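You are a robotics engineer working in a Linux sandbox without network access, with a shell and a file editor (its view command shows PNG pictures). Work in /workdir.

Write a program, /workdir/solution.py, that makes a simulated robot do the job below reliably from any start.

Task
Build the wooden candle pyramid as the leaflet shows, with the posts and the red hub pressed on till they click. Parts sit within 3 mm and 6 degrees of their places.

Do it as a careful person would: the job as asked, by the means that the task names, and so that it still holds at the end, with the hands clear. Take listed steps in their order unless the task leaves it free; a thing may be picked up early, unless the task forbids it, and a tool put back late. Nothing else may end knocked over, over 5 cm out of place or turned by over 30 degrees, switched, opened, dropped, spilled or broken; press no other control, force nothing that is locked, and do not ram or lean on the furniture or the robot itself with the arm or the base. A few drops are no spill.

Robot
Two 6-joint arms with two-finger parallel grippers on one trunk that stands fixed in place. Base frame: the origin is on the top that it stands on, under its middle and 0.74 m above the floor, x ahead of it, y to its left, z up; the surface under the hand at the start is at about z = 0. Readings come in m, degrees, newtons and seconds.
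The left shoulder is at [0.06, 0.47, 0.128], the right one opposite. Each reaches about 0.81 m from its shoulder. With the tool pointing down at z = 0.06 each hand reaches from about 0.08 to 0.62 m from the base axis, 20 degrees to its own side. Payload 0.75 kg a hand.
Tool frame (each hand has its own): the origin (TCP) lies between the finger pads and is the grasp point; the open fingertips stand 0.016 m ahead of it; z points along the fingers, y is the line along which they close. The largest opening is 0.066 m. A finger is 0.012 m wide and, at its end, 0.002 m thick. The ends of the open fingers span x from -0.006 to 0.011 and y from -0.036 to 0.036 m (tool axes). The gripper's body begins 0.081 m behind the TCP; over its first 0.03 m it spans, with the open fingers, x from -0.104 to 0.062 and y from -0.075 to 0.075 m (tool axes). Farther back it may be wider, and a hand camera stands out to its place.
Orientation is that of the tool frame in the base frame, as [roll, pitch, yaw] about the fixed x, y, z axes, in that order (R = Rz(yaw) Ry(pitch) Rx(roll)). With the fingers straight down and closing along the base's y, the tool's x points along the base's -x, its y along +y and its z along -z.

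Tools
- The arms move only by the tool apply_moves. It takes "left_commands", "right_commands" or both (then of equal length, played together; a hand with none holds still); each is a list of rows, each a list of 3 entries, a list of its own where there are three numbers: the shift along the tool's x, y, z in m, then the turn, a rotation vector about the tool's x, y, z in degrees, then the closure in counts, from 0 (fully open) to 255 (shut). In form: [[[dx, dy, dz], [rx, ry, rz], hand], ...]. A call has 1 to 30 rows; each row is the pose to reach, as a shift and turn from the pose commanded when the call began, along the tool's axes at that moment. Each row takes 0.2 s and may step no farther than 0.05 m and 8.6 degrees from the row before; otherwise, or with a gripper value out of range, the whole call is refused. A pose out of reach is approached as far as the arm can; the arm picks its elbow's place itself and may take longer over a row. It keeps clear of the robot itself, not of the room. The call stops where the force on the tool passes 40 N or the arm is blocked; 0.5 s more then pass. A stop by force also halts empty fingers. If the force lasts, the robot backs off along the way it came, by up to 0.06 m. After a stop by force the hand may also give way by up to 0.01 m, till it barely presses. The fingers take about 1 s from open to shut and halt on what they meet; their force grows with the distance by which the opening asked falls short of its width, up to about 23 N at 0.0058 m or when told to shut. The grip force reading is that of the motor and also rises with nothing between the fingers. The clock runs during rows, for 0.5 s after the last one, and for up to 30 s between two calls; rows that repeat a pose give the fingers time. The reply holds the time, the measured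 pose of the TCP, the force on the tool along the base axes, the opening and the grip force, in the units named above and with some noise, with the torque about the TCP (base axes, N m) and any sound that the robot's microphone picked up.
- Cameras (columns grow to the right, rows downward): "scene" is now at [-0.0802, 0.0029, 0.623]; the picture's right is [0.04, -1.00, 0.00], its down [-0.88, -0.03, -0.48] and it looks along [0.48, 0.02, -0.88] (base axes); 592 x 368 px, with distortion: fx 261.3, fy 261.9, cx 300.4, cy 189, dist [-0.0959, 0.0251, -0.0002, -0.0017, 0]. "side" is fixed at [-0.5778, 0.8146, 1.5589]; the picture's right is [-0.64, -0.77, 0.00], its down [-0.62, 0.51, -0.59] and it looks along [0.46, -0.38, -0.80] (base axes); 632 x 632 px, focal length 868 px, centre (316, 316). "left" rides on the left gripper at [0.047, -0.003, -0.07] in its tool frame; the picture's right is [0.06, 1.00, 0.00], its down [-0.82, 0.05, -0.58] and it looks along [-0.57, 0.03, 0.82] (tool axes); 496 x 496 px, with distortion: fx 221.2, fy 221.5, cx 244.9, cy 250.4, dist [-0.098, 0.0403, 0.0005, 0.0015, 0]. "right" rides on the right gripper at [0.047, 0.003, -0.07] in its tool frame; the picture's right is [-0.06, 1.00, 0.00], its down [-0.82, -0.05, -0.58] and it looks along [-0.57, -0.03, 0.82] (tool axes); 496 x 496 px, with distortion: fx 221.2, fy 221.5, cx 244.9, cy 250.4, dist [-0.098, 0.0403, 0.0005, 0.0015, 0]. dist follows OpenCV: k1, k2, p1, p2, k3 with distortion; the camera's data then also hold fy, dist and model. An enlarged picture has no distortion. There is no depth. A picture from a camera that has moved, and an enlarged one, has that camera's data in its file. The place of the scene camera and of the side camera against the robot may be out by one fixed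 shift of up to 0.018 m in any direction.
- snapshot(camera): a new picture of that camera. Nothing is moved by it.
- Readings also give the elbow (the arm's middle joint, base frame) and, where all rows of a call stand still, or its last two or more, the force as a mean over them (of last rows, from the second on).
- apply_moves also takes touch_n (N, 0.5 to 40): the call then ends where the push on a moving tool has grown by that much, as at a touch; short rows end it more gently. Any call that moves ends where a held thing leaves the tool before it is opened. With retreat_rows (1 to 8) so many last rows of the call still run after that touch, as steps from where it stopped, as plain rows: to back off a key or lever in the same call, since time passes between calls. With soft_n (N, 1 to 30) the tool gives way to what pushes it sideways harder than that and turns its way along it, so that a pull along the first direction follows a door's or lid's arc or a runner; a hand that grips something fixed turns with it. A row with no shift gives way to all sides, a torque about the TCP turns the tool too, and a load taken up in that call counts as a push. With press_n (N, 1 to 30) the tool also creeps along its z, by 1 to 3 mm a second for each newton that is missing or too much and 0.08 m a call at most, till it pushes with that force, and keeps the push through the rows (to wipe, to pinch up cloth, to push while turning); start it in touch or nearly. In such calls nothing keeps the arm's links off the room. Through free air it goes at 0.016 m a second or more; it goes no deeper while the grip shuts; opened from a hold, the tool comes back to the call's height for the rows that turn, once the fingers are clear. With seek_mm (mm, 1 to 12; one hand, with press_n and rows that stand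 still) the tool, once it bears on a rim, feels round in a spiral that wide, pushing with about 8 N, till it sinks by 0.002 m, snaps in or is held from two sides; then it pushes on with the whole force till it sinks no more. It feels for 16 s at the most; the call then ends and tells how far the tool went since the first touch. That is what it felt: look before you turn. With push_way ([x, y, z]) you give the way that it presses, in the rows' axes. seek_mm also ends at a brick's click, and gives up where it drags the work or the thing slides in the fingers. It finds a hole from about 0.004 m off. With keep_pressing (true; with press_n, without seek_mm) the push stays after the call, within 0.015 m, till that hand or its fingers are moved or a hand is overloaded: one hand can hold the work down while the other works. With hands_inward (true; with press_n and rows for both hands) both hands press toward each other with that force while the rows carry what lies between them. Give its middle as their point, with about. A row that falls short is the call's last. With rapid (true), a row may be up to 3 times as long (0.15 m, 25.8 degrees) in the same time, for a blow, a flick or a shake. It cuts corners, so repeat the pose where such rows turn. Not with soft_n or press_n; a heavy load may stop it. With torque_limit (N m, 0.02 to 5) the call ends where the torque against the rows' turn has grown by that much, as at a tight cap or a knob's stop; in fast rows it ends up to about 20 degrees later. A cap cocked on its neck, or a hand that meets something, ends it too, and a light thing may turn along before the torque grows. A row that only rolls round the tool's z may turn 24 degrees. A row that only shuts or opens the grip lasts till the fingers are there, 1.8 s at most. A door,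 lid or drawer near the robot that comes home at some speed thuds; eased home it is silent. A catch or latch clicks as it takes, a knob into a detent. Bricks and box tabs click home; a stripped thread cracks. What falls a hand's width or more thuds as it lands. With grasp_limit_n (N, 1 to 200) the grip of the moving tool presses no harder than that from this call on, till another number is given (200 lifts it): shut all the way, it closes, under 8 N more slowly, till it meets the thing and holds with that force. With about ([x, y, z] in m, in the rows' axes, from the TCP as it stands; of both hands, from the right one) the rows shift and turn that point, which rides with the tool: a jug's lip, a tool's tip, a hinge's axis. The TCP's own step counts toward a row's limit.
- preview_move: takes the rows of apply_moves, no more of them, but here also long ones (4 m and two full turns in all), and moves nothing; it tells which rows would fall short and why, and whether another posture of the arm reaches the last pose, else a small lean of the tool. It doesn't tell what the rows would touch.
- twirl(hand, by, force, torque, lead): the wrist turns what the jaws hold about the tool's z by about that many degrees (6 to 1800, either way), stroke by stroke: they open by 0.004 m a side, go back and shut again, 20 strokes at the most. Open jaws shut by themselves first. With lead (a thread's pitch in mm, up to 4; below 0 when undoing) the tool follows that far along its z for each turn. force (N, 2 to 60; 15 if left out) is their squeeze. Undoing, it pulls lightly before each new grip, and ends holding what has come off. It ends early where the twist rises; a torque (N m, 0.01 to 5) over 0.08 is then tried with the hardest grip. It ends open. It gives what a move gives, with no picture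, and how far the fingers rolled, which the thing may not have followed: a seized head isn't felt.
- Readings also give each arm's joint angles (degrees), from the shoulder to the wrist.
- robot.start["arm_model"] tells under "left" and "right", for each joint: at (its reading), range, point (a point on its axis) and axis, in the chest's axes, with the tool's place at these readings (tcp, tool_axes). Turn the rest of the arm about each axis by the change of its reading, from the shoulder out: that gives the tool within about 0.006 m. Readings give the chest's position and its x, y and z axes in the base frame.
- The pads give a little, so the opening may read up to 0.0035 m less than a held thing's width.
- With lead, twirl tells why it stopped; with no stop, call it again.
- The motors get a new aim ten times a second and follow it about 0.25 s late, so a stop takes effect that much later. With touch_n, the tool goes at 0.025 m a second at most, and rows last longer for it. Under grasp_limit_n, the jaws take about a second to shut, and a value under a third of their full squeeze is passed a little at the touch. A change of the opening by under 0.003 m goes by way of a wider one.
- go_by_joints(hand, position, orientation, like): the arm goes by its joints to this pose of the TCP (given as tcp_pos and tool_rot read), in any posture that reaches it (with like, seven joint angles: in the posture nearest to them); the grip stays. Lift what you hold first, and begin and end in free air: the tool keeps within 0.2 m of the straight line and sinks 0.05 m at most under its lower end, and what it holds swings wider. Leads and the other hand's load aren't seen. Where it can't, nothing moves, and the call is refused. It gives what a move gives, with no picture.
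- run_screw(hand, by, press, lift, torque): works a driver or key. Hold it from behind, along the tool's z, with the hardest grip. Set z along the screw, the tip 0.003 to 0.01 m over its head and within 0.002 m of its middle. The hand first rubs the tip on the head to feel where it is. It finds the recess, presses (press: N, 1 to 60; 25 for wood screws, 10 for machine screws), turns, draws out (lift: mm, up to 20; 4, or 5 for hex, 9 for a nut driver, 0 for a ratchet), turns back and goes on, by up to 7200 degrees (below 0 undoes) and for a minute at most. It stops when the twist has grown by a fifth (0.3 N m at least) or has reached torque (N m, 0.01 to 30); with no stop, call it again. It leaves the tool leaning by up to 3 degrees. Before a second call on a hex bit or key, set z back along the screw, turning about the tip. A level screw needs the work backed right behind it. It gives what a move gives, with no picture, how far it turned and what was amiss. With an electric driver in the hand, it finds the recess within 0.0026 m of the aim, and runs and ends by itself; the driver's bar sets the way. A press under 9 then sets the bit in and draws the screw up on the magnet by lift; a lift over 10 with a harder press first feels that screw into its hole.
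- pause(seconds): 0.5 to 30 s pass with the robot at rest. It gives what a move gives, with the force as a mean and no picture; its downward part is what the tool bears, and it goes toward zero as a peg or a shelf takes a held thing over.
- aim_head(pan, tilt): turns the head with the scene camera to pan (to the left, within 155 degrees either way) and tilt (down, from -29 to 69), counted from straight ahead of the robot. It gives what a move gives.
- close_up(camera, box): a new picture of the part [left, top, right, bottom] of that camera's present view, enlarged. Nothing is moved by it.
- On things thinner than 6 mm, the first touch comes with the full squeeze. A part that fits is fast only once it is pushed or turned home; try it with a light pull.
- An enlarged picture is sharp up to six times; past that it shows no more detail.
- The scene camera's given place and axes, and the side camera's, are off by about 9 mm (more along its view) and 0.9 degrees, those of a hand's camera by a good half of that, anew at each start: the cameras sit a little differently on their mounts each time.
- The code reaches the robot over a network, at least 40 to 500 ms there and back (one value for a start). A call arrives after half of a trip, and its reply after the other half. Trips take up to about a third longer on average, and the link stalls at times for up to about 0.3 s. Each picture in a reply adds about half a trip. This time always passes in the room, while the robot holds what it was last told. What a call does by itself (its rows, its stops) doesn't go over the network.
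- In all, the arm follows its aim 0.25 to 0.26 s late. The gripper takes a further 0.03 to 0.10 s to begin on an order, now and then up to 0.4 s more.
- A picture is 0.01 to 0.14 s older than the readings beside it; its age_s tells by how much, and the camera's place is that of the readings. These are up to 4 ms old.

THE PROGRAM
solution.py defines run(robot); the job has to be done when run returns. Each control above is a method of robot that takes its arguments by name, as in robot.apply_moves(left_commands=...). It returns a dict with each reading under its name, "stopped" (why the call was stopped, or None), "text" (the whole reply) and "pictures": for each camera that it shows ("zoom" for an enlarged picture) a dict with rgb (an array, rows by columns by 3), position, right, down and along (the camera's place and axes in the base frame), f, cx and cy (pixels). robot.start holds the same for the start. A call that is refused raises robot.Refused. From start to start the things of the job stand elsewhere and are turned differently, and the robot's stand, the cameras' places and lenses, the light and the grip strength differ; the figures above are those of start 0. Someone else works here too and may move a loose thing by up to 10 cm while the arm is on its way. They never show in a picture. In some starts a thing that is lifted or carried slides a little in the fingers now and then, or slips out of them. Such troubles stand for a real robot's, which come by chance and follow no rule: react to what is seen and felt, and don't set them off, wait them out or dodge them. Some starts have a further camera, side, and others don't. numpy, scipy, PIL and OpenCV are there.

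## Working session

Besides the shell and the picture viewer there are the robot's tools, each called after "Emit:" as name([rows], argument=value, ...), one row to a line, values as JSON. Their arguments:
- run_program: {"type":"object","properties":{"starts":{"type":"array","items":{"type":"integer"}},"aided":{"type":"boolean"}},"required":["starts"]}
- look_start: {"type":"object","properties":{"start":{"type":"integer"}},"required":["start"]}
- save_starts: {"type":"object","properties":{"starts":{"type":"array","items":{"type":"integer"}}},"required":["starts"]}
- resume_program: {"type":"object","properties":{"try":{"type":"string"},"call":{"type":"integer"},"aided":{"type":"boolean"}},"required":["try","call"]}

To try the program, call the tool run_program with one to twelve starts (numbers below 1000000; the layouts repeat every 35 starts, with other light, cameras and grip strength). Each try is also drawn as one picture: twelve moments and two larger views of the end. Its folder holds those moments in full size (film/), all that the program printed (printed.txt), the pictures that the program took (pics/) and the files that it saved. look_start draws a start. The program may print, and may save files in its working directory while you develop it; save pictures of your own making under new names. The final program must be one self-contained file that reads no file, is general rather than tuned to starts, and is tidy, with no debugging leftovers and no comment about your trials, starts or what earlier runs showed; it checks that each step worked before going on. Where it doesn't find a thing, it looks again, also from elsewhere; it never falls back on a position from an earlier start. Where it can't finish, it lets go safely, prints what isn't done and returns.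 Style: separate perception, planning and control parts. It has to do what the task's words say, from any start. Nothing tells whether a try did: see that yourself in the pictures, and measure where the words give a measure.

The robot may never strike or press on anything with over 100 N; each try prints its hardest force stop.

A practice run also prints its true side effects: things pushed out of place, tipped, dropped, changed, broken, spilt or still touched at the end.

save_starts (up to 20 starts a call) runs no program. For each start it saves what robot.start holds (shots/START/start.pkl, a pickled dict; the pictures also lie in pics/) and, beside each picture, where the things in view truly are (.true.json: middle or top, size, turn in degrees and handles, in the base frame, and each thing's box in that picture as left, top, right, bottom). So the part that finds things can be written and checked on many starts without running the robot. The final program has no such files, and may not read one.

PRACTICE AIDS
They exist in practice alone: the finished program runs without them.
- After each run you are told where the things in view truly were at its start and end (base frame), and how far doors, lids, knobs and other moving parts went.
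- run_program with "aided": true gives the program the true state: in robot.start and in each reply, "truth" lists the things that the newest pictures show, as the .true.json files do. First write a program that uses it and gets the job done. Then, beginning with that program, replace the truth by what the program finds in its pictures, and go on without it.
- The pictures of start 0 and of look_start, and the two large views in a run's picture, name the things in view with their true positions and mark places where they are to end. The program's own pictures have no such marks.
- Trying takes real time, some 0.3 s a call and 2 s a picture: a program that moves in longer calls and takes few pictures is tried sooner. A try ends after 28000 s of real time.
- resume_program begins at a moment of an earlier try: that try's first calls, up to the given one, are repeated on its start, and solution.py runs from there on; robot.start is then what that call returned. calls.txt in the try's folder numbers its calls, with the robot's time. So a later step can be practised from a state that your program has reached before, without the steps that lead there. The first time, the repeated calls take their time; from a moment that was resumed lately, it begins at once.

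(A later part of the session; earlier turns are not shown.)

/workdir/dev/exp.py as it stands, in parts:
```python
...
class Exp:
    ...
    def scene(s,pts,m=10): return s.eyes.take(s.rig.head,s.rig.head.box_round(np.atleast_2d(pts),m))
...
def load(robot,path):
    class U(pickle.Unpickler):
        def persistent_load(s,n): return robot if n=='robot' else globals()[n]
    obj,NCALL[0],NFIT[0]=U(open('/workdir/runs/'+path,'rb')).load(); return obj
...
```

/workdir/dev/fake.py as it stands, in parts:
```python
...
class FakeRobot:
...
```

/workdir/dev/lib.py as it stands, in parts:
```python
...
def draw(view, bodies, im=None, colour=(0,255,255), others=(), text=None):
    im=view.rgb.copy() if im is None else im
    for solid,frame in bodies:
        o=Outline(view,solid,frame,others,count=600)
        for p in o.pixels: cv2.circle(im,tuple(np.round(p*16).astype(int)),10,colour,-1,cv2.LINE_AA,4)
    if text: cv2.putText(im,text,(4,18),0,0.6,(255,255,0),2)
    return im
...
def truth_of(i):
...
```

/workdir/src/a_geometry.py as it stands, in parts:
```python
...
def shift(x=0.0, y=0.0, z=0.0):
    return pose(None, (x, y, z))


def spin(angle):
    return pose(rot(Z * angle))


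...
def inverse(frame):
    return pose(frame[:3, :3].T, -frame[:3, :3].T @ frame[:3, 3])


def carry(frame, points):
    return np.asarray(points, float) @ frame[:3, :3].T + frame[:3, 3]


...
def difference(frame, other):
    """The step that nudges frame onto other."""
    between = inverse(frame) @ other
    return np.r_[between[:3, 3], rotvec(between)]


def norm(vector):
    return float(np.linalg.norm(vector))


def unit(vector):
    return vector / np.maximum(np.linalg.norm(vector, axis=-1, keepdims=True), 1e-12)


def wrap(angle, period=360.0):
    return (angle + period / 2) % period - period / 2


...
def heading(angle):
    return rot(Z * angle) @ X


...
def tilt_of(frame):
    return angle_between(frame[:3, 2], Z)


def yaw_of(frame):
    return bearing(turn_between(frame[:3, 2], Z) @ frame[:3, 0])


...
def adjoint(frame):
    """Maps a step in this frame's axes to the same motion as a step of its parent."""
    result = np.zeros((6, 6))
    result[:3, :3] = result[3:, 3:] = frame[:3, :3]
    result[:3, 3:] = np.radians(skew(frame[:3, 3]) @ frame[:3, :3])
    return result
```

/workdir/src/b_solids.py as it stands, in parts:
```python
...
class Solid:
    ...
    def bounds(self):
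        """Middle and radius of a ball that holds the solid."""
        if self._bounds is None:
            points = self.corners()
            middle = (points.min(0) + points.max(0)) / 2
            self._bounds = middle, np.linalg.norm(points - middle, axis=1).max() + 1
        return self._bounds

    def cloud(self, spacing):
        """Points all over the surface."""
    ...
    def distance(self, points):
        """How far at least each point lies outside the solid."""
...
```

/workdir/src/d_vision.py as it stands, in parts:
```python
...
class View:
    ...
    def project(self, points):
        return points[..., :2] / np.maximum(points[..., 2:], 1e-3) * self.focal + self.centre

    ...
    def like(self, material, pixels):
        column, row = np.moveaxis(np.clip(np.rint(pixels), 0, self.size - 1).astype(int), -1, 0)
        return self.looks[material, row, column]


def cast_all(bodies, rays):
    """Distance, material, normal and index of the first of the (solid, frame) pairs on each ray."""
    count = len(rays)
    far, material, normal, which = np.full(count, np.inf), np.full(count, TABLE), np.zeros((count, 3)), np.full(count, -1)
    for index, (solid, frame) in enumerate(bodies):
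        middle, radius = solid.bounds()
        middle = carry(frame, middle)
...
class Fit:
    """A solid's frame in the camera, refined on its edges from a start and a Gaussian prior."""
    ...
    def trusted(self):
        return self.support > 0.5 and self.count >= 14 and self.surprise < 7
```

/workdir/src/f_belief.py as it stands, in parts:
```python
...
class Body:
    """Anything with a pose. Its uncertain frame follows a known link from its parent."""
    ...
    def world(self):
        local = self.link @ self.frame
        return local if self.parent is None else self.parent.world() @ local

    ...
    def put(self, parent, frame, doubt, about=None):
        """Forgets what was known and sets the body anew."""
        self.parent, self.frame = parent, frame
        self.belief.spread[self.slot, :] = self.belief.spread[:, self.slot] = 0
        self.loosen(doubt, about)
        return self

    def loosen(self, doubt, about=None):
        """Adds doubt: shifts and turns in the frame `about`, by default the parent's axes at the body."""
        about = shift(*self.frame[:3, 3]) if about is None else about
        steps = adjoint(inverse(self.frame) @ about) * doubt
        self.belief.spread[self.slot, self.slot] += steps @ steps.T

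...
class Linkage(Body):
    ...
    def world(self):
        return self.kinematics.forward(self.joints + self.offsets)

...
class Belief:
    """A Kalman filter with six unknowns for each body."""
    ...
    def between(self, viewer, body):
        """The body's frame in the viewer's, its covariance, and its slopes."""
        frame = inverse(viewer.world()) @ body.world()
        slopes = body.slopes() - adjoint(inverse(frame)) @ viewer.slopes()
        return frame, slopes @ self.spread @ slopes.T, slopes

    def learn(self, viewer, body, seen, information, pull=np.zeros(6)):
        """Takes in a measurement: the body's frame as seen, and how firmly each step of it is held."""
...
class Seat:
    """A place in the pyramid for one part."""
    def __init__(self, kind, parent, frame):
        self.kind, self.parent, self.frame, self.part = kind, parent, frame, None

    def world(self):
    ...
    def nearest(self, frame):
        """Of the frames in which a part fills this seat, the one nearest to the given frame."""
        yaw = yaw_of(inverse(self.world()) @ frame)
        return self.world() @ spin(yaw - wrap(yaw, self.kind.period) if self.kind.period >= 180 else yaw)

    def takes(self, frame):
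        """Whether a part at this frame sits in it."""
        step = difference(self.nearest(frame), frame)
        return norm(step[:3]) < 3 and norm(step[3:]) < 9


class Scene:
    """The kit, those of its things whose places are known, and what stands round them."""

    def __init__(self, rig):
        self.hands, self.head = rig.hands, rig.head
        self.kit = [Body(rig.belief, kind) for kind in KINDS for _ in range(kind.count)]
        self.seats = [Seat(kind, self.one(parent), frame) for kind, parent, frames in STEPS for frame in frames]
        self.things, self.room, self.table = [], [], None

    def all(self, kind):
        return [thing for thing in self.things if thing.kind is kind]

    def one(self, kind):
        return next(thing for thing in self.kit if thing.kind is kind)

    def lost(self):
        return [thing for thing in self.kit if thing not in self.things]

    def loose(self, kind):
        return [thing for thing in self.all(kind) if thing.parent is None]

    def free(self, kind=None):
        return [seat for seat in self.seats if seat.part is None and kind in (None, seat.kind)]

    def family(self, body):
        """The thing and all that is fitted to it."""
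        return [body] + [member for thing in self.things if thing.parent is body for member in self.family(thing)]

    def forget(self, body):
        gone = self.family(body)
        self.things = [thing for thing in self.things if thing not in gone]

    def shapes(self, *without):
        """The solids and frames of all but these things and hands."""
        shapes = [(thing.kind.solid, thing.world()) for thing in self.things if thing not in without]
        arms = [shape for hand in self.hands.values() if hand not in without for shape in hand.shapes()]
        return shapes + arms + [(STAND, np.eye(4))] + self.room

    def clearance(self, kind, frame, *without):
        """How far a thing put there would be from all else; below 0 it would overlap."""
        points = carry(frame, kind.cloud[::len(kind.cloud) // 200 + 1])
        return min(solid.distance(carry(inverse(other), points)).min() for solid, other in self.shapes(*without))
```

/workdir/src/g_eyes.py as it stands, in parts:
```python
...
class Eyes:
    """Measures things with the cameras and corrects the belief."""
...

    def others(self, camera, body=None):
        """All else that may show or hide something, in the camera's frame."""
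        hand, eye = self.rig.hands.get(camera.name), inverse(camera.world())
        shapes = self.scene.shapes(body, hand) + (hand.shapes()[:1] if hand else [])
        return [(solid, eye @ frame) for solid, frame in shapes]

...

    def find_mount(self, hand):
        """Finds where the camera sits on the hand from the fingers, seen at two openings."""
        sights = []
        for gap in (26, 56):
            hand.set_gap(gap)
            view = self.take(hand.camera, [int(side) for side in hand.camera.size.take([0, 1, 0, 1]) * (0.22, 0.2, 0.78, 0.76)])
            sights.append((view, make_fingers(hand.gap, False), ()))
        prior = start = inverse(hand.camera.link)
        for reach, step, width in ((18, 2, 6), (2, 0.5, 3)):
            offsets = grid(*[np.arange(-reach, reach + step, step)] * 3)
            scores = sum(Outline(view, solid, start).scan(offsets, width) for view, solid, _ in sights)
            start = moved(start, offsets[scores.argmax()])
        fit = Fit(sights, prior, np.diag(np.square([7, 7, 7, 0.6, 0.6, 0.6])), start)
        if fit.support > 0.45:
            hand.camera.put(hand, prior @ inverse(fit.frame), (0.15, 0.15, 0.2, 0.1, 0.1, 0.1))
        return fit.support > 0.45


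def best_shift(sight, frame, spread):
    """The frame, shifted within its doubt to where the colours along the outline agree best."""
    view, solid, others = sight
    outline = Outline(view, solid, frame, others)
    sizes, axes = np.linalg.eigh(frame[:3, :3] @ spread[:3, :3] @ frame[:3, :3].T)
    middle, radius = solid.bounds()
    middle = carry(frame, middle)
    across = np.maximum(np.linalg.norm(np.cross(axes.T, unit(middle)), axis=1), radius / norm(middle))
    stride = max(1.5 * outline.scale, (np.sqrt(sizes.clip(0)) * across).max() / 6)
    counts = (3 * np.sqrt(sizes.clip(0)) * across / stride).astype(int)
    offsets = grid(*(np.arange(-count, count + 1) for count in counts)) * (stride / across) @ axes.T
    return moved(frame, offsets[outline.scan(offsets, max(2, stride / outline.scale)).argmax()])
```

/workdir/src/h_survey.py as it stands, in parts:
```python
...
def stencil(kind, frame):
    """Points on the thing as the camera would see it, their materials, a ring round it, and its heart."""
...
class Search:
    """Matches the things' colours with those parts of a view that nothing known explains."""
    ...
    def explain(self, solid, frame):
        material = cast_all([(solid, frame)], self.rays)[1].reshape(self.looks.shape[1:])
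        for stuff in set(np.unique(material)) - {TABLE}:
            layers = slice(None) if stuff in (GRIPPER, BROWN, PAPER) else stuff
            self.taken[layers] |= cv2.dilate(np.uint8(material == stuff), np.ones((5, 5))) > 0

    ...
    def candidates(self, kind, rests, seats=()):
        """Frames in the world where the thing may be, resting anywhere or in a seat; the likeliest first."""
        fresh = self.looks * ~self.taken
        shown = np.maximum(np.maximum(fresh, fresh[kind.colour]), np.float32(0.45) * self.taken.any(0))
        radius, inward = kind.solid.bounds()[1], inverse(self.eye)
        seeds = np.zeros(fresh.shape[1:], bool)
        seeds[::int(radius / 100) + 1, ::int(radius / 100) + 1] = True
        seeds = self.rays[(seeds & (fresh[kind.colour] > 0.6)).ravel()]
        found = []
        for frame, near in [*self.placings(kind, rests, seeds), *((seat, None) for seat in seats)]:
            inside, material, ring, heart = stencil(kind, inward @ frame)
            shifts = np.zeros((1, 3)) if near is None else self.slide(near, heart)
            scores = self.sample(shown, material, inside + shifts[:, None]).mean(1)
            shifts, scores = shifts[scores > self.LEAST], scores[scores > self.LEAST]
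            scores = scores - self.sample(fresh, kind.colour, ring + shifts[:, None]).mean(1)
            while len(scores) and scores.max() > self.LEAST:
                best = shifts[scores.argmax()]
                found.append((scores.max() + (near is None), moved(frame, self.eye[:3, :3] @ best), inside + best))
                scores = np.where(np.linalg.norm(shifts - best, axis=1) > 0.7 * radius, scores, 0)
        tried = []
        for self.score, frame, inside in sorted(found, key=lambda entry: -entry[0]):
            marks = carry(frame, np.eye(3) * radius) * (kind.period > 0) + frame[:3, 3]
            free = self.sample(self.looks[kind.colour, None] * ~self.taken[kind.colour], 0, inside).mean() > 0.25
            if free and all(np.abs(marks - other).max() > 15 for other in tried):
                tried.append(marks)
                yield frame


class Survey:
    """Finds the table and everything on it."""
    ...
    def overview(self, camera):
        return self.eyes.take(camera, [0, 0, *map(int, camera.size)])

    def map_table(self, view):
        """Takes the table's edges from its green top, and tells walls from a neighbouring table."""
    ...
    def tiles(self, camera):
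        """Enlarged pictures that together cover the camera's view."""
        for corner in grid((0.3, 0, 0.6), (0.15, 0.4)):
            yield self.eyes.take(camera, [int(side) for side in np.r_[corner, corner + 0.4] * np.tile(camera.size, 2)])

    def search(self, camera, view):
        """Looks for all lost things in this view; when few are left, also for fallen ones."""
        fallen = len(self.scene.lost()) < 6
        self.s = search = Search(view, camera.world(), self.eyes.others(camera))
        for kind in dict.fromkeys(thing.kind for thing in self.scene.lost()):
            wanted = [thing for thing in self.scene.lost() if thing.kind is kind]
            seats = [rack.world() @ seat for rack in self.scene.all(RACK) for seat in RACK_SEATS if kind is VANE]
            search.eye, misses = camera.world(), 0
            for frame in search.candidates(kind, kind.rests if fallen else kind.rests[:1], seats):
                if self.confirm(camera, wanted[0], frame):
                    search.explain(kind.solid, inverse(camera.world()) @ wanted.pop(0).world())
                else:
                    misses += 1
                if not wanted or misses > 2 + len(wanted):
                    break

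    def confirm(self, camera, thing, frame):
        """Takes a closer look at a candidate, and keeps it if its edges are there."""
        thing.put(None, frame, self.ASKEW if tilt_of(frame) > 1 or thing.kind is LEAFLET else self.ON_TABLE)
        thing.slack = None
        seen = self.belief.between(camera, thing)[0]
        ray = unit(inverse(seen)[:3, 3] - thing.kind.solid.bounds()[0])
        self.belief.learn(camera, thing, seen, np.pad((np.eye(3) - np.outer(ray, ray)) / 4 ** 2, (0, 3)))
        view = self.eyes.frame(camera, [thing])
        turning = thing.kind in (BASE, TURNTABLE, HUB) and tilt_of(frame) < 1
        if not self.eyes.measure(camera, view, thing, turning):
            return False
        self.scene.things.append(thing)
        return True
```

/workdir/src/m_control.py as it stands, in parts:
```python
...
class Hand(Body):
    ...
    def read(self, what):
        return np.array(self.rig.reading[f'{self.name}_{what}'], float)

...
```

```bash
cd /workdir; python - <<'E'
import re
def sub(path, old, new, count=1):
    s=open(path).read(); assert s.count(old)>=1, (path, old); open(path,'w').write(s.replace(old,new,count))

# ---- belief
p='src/f_belief.py'
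sub(p,'''    def loosen(self, doubt, about=None):''','''    def change(self, by):
        """Moves the body by a known shift and turn in its own axes."""
        steps, spread = adjoint(inverse(by)), self.belief.spread
        self.frame = self.frame @ by
        spread[self.slot, :] = steps @ spread[self.slot, :]
        spread[:, self.slot] = spread[:, self.slot] @ steps.T

    def loosen(self, doubt, about=None):''')
sub(p,'''        self.kind, self.parent, self.frame, self.part = kind, parent, frame, None
''','''        self.kind, self.parent, self.frame = kind, parent, frame
        self.part, self.clicked = None, False
''')
sub(p,'''        """Whether a part at this frame sits in it."""
        step = difference(self.nearest(frame), frame)
        return norm(step[:3]) < 3 and norm(step[3:]) < 9
''','''        """Whether a part at this frame sits in it."""
        step = difference(self.nearest(frame), frame)
        return norm(step[:3]) < 3 and norm(step[3:]) < 9

    def holds(self, part):
        """Whether this part is home in it."""
        return part.kind is self.kind and self.takes(part.world()) and (self.clicked or self.kind not in (POST, HUB))
''')
s=open(p).read()
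s=s[:s.index('class Scene:')]+'''class Scene:
    """The kit, those of its things whose places are known, and what stands round them."""

    def __init__(self, rig):
        self.hands = rig.hands
        self.kit = [Body(rig.belief, kind) for kind in KINDS for _ in range(kind.count)]
        self.seats = [Seat(kind, self.one(parent), frame) for kind, parent, frames in STEPS for frame in frames]
        self.found, self.room, self.table = set(), [], None

    def known(self, thing):
        return thing in self.found and (thing.parent not in self.kit or self.known(thing.parent))

    @property
    def things(self):
        return [thing for thing in self.kit if self.known(thing)]

    def all(self, kind):
        return [thing for thing in self.things if thing.kind is kind]

    def one(self, kind):
        return next(thing for thing in self.kit if thing.kind is kind)

    def lost(self):
        return [thing for thing in self.kit if thing not in self.found]

    def loose(self, kind=None):
        return [thing for thing in self.things if thing.parent is None and kind in (None, thing.kind)]

    def free(self, kind=None):
        return [seat for seat in self.seats if seat.part is None and kind in (None, seat.kind)]

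    def family(self, body):
        """The thing and all that is fitted to it."""
        return [body] + [member for thing in self.things if thing.parent is body for member in self.family(thing)]

    def settle(self, part, doubt):
        """Notes where a part has come to rest: home in a seat, or loose."""
        frame = part.world()
        for seat in self.seats:
            seat.part = None if seat.part is part else seat.part
        seat = next((seat for seat in self.free(part.kind) if self.known(seat.parent) and seat.holds(part)), None)
        if seat:
            seat.part = part.put(seat.parent, inverse(seat.parent.world()) @ frame, doubt)
        elif part.parent is not None:
            part.put(None, frame, doubt)
        part.slack = ((3, 3, 4, 5, 5, 8) if seat else (6, 6, 3, 7, 7, 10), None)
        return seat

    def forget(self, thing):
        self.found.discard(thing)
        for seat in self.seats:
            seat.part = None if seat.part is thing else seat.part

    def shapes(self, *without):
        """The solids and frames of all but these things and hands."""
        shapes = [(thing.kind.solid, thing.world()) for thing in self.things if thing not in without]
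        arms = [shape for hand in self.hands.values() if hand not in without for shape in hand.shapes()]
        return shapes + arms + [(STAND, np.eye(4))] + self.room

    def clearance(self, kind, frame, *without):
        """How far a thing put there would be from all else; below 0 it would overlap."""
        points = carry(frame, kind.cloud[::len(kind.cloud) // 200 + 1])
        return min(solid.distance(carry(inverse(other), points)).min() for solid, other in self.shapes(*without))
'''
open(p,'w').write(s)

# ---- eyes
p='src/g_eyes.py'
s=open(p).read()
a=s.index('    def others(self'); b=s.index('    def find_mount')
s=s[:a]+'''    def others(self, camera, *without):
        """All else that may show or hide something, in the camera's frame."""
        hand, eye = self.rig.hands.get(camera.name), inverse(camera.world())
        shapes = self.scene.shapes(hand, *without) + (hand.shapes()[:1] if hand else [])
        return [(solid, eye @ frame) for solid, frame in shapes]

    def fit(self, camera, view, body, change=np.eye(4)):
        """The best fit near where the thing is believed to be after this change."""
        prior, spread, _ = self.belief.between(camera, body)
        steps = adjoint(inverse(change))
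        prior, spread = prior @ change, steps @ spread @ steps.T + Belief.MODEL_ERROR
        sight = (view, body.kind.solid, self.others(camera, body))
        best = Fit([sight], prior, spread)
        start = best_shift(sight, prior, spread)
        if norm(start[:3, 3] - best.frame[:3, 3]) > 1.5:
            best = max(best, Fit([sight], prior, spread, start), key=Fit.merit)
        best.change = change
        return best

    def measure(self, camera, view, body, changes=(np.eye(4),)):
        """Fits the thing near where it is believed to be, or may have slid; tells whether it was there."""
        fit = max((self.fit(camera, view, body, change) for change in changes), key=Fit.merit)
        if fit.support < 0.72 and body.slack is not None:
            firm = self.belief.spread.copy()
            body.loosen(*body.slack)
            loose = max((self.fit(camera, view, body, change) for change in changes), key=Fit.merit)
            if loose.trusted() and loose.support > fit.support + 0.1:
                fit = loose
            else:
                self.belief.spread = firm
        if fit.trusted():
            body.change(fit.change)
            self.belief.learn(camera, body, fit.frame, fit.information, fit.pull)
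        return fit.trusted()

    def look(self, camera, body):
        return self.measure(camera, self.frame(camera, [body]), body)

    def measure_turning(self, camera, view, body):
        """Measures a thing that may have turned about its axis by any angle."""
        fitted = [part for part in self.scene.things if part.parent is body]
        points, materials = landmarks([(body.kind.solid, np.eye(4))] + [(part.kind.solid, part.frame) for part in fitted])
        prior, frame = self.belief.between(camera, body)[0], self.fit(camera, view, body).frame
        frame = frame @ spin(-difference(prior, frame)[5])
        angles = np.arange(-180, 180, 1.5)
        seen = np.array([carry(frame @ spin(angle), points) for angle in angles])
        shown = view.shows(seen, self.others(camera, *self.scene.family(body)))
        scores = np.where(shown, view.like(materials, view.project(seen)), 0.5).mean(1) - np.abs(angles) / 6000
        body.change(spin(angles[scores.argmax()]))
        body.loosen((0.1, 0.1, 0.1, 0.2, 0.2, 3))
        return self.measure(camera, view, body)

'''+s[b:]
s=s.replace('''def best_shift(''','''def landmarks(members, count=400):
    """Points on top of the (solid, frame) pairs by which a turn about the z axis shows, and their materials."""
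    rings = np.array([heading(angle) for angle in range(0, 360, 2)]) * np.arange(14, 100, 2)[:, None, None]
    rays = unit(rings.reshape(-1, 3) - 3000 * Z)
    far, material = cast_all([(solid, shift(z=-3000) @ frame) for solid, frame in members], rays)[:2]
    ring = material.reshape(rings.shape[:2])
    rarity = (ring[:, :, None] != ring[:, None]).mean(2).ravel() * np.isfinite(far) / np.linalg.norm(rings, axis=2).ravel()
    chosen = np.searchsorted(np.cumsum(rarity), (np.arange(count) + 0.5) / count * rarity.sum())
    return 3000 * Z + rays[chosen] * far[chosen, None], material[chosen]


def best_shift(''')
open(p,'w').write(s)

sub('src/d_vision.py','''        return self.looks[material, row, column]
''','''        return self.looks[material, row, column]

    def shows(self, points, others, stride=6):
        """Which of these points are in the picture and not hidden behind the (solid, frame) pairs."""
        pixels = self.project(points)
        cells, index = np.unique(np.rint(pixels.reshape(-1, 2).clip(0, self.size) / stride) @ (1, 1j), return_inverse=True)
        far = cast_all(others, self.rays(np.c_[cells.real, cells.imag] * stride))[0][index].reshape(points.shape[:-1])
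        return self.holds(pixels) & (far > np.linalg.norm(points, axis=-1) - 6)
''')

# ---- survey
p='src/h_survey.py'
sub(p,"for self.score, frame, inside in sorted(found, key=lambda entry: -entry[0]):","for _, frame, inside in sorted(found, key=FIRST, reverse=True):")
s=open(p).read()
s=s[:s.index('    def search(self, camera, view):')]+'''    def search(self, camera, view):
        """Looks for all lost things in this view; when few are left, also for fallen ones."""
        fallen = len(self.scene.lost()) < 6
        search = Search(view, camera.world(), self.eyes.others(camera))
        for kind in dict.fromkeys(thing.kind for thing in self.scene.lost()):
            wanted = [thing for thing in self.scene.lost() if thing.kind is kind]
            seats = [rack.world() @ seat for rack in self.scene.all(RACK) for seat in RACK_SEATS if kind is VANE]
            seats += [seat.world() for seat in self.scene.free(kind) if seat.parent.parent or seat.parent in self.scene.loose(BASE)]
            search.eye, misses = camera.world(), 0
            for frame in search.candidates(kind, kind.rests if fallen else kind.rests[:1], seats):
                if self.confirm(camera, wanted[0], frame):
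                    for member in self.scene.family(wanted.pop(0)):
                        search.explain(member.kind.solid, inverse(camera.world()) @ member.world())
                else:
                    misses += 1
                if not wanted or misses > 2 + len(wanted):
                    break

    def confirm(self, camera, thing, frame):
        """Takes a closer look at a candidate, and keeps it if its edges are there."""
        standing = tilt_of(frame) < 1 and frame[2, 3] < 1 and thing.kind is not LEAFLET
        thing.put(None, frame, self.ON_TABLE if standing else self.ASKEW)
        thing.slack = None
        seen = self.belief.between(camera, thing)[0]
        ray = unit(inverse(seen)[:3, 3] - thing.kind.solid.bounds()[0])
        self.belief.learn(camera, thing, seen, np.pad((np.eye(3) - np.outer(ray, ray)) / 4 ** 2, (0, 3)))
        view = self.eyes.frame(camera, [thing])
        self.scene.found.add(thing)
        turning = thing.kind in (BASE, TURNTABLE, HUB) and tilt_of(frame) < 5
        if (self.eyes.measure_turning if turning else self.eyes.measure)(camera, view, thing):
            self.scene.settle(thing, (1, 1, 1, 1, 1, 2))
        else:
            self.scene.forget(thing)
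        return thing in self.scene.found

    def gone(self, camera, view, thing):
        """Whether the view shows the thing's place without the thing."""
        points, materials = stencil(thing.kind, inverse(camera.world()) @ thing.world())[:2]
        shown = view.shows(points, self.eyes.others(camera, thing), 2)
        like = np.maximum(view.like(materials, view.project(points)), view.like(thing.kind.colour, view.project(points)))
        return shown.mean() > 0.5 and like[shown].mean() < 0.45

    def review(self):
        """Forgets the loose things that have left their places, and looks for all that is lost."""
        head = self.rig.head
        view = self.overview(head)
        for thing in self.scene.loose():
            if thing.kind is not LEAFLET and self.gone(head, view, thing) and not self.eyes.look(head, thing):
                self.scene.forget(thing)
        return view

    def sweep(self, camera, view):
        """Searches the camera's whole view, then piece by piece; tells whether all is found."""
        for piece in itertools.chain([view], self.tiles(camera)):
            self.search(camera, piece)
            if not self.scene.lost():
                return True
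        return False
'''
open(p,'w').write(s)
E
cat > dev/w5.py <<'E'
exec(open('/workdir/dev/lib.py').read()); exec(open('/workdir/dev/fake.py').read())
_fit=Eyes.fit; SHOW=[]
def fit_logged(self,camera,view,body,change=np.eye(4)):
    prior=self.belief.between(camera,body)[0]; t=time.time(); f=_fit(self,camera,view,body,change)
    if VERB or not f.trusted() or f.support<.65 and body.kind is not LEAFLET:
        print(f'  fit {body.kind.name} sup {f.support:.2f} n {f.count:.0f} sur {f.surprise:.1f}',body.world()[:3,3],difference(prior,f.frame),f'{time.time()-t:.1f}s')
        SHOW.append(draw(view,[(body.kind.solid,f.frame)],others=self.others(camera,body),text=f'{i} {body.kind.name} {f.support:.2f}'))
    return f
Eyes.fit=fit_logged
VERB=sys.argv[1]=='v'
for i in map(int,sys.argv[2:]):
    t=time.time(); r=FakeRobot(i); rig=Rig(r); scene=Scene(rig); eyes=Eyes(rig,scene); S=Survey(rig,scene,eyes)
    v=S.overview(rig.head); S.map_table(v); S.sweep(rig.head,v)
    T={x['name']:x['yaw'] for x in truth_of(i)}; old=dict(pickle.load(open(f'data/found{i}.pkl','rb')))
    t1=time.time(); g=[x.kind.name for x in scene.loose() if S.gone(rig.head,v,x)]
    print(i,'lost',[x.kind.name for x in scene.lost()],r.n,f'{t1-t:.0f}s','yaw err %.1f %.1f %.1f'%(wrap(yaw_of(scene.one(BASE).world())-T['pyramid base'],180),wrap(yaw_of(scene.one(TURNTABLE).world())-T.get('turntable',0),120),wrap(yaw_of(scene.one(HUB).world())-yaw_of(old['hub']),60)),'gone',g,f'{time.time()-t1:.1f}s',flush=True)
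pickle.dump(SHOW,open(f'pics/show{sys.argv[2]}.pkl','wb'))
E
export OMP_NUM_THREADS=1; python dev/w5.py q 0 1 2 3 4 5 6 7 8 9 > /tmp/a.txt 2>&1 & python dev/w5.py q 10 11 12 13 14 15 16 17 18 19 > /tmp/b.txt 2>&1; wait; cat /tmp/a.txt /tmp/b.txt | cut -c1-170
```

```text
  fit turntable sup 0.63 n 258 sur 0.5 [ 500.63 -277.38   -0.  ] [-2.93  0.02  0.18 -0.02  0.05 -0.  ] 0.4s
0 lost [] 20 25s yaw err 0.3 -0.5 0.2 gone [] 0.2s
1 lost [] 20 24s yaw err -0.1 -0.2 0.4 gone [] 0.2s
2 lost [] 20 24s yaw err 0.6 0.2 0.4 gone [] 0.2s
3 lost [] 20 24s yaw err -0.3 -0.3 -0.2 gone [] 0.1s
4 lost [] 20 26s yaw err 0.1 0.4 -0.3 gone [] 0.2s
5 lost [] 20 24s yaw err -0.3 -0.2 -0.1 gone [] 0.2s
  fit hub sup 0.49 n 236 sur 0.4 [154.   -52.39   0.  ] [-1.18 -0.61  0.62 -0.03  0.05  0.41] 0.5s
6 lost [] 20 23s yaw err 1.1 1.0 0.2 gone [] 0.2s
  fit turntable sup 0.63 n 259 sur 0.8 [ 465.16 -142.77   -0.  ] [-3.31 -1.41 -0.31  0.06 -0.04  0.  ] 0.5s
7 lost [] 20 26s yaw err -0.9 -1.1 -0.4 gone [] 0.2s
  fit vane sup 0.25 n 222 sur 1.3 [ 454.06 -219.48   13.  ] [ 2.74  3.19  2.56 -0.8   0.05  3.97] 0.5s
  fit vane sup 0.22 n 217 sur 0.3 [ 548.77 -393.91   13.  ] [ 0.04 -0.04 -0.06 -0.41 -0.4  -1.97] 0.4s
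  fit vane sup 0.22 n 217 sur 0.6 [426.87 411.01  13.  ] [ 2.15  0.24  0.56  0.7   2.13 -2.93] 0.5s
  fit vane sup 0.22 n 201 sur 0.5 [ 519.94 -375.94   13.  ] [-1.52 -1.32 -1.06  0.03 -0.72  1.32] 0.2s
8 lost [] 27 31s yaw err 0.5 0.1 0.4 gone [] 0.2s
9 lost [] 20 27s yaw err -0.1 -0.2 0.3 gone [] 0.2s
  fit crossbar sup 0.63 n 207 sur 0.5 [-27.03 148.2    0.  ] [ 1.4  -0.63  0.61  0.07  0.03  2.18] 0.6s
  fit hub sup 0.55 n 234 sur 0.1 [ 301.82 -322.4    -0.  ] [-0.08  0.03 -0.1   0.01  0.02 -0.3 ] 0.5s
10 lost [] 20 28s yaw err -0.9 -0.6 -0.2 gone [] 0.2s
11 lost [] 20 28s yaw err 0.5 1.1 0.1 gone [] 0.2s
12 lost [] 20 25s yaw err -0.5 -0.3 0.2 gone [] 0.2s
13 lost [] 20 27s yaw err -1.6 -1.4 0.3 gone [] 0.2s
14 lost [] 20 25s yaw err -0.2 -0.3 0.3 gone [] 0.2s
  fit hub sup 0.51 n 233 sur 0.5 [ 381.33 -197.57   -0.  ] [-0.34  0.29  0.14 -0.02 -0.02  3.75] 0.4s
15 lost [] 20 21s yaw err -0.2 -0.8 -0.2 gone [] 0.2s
16 lost [] 20 25s yaw err -0.2 -0.4 0.4 gone [] 0.2s
  fit hub sup 0.63 n 235 sur 0.9 [ 138.4  -219.63    0.  ] [-0.85 -1.71 -0.29  0.01 -0.03 -5.93] 0.8s
17 lost [] 20 30s yaw err -0.3 0.3 -0.0 gone [] 0.2s
18 lost [] 20 24s yaw err 0.4 0.7 -0.2 gone [] 0.2s
  fit hub sup 0.54 n 233 sur 0.3 [ 326.63 -322.59    0.  ] [-1.48 -0.27  0.04 -0.    0.    0.55] 0.6s
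19 lost [] 20 27s yaw err 0.0 -0.1 0.6 gone [] 0.1s
```

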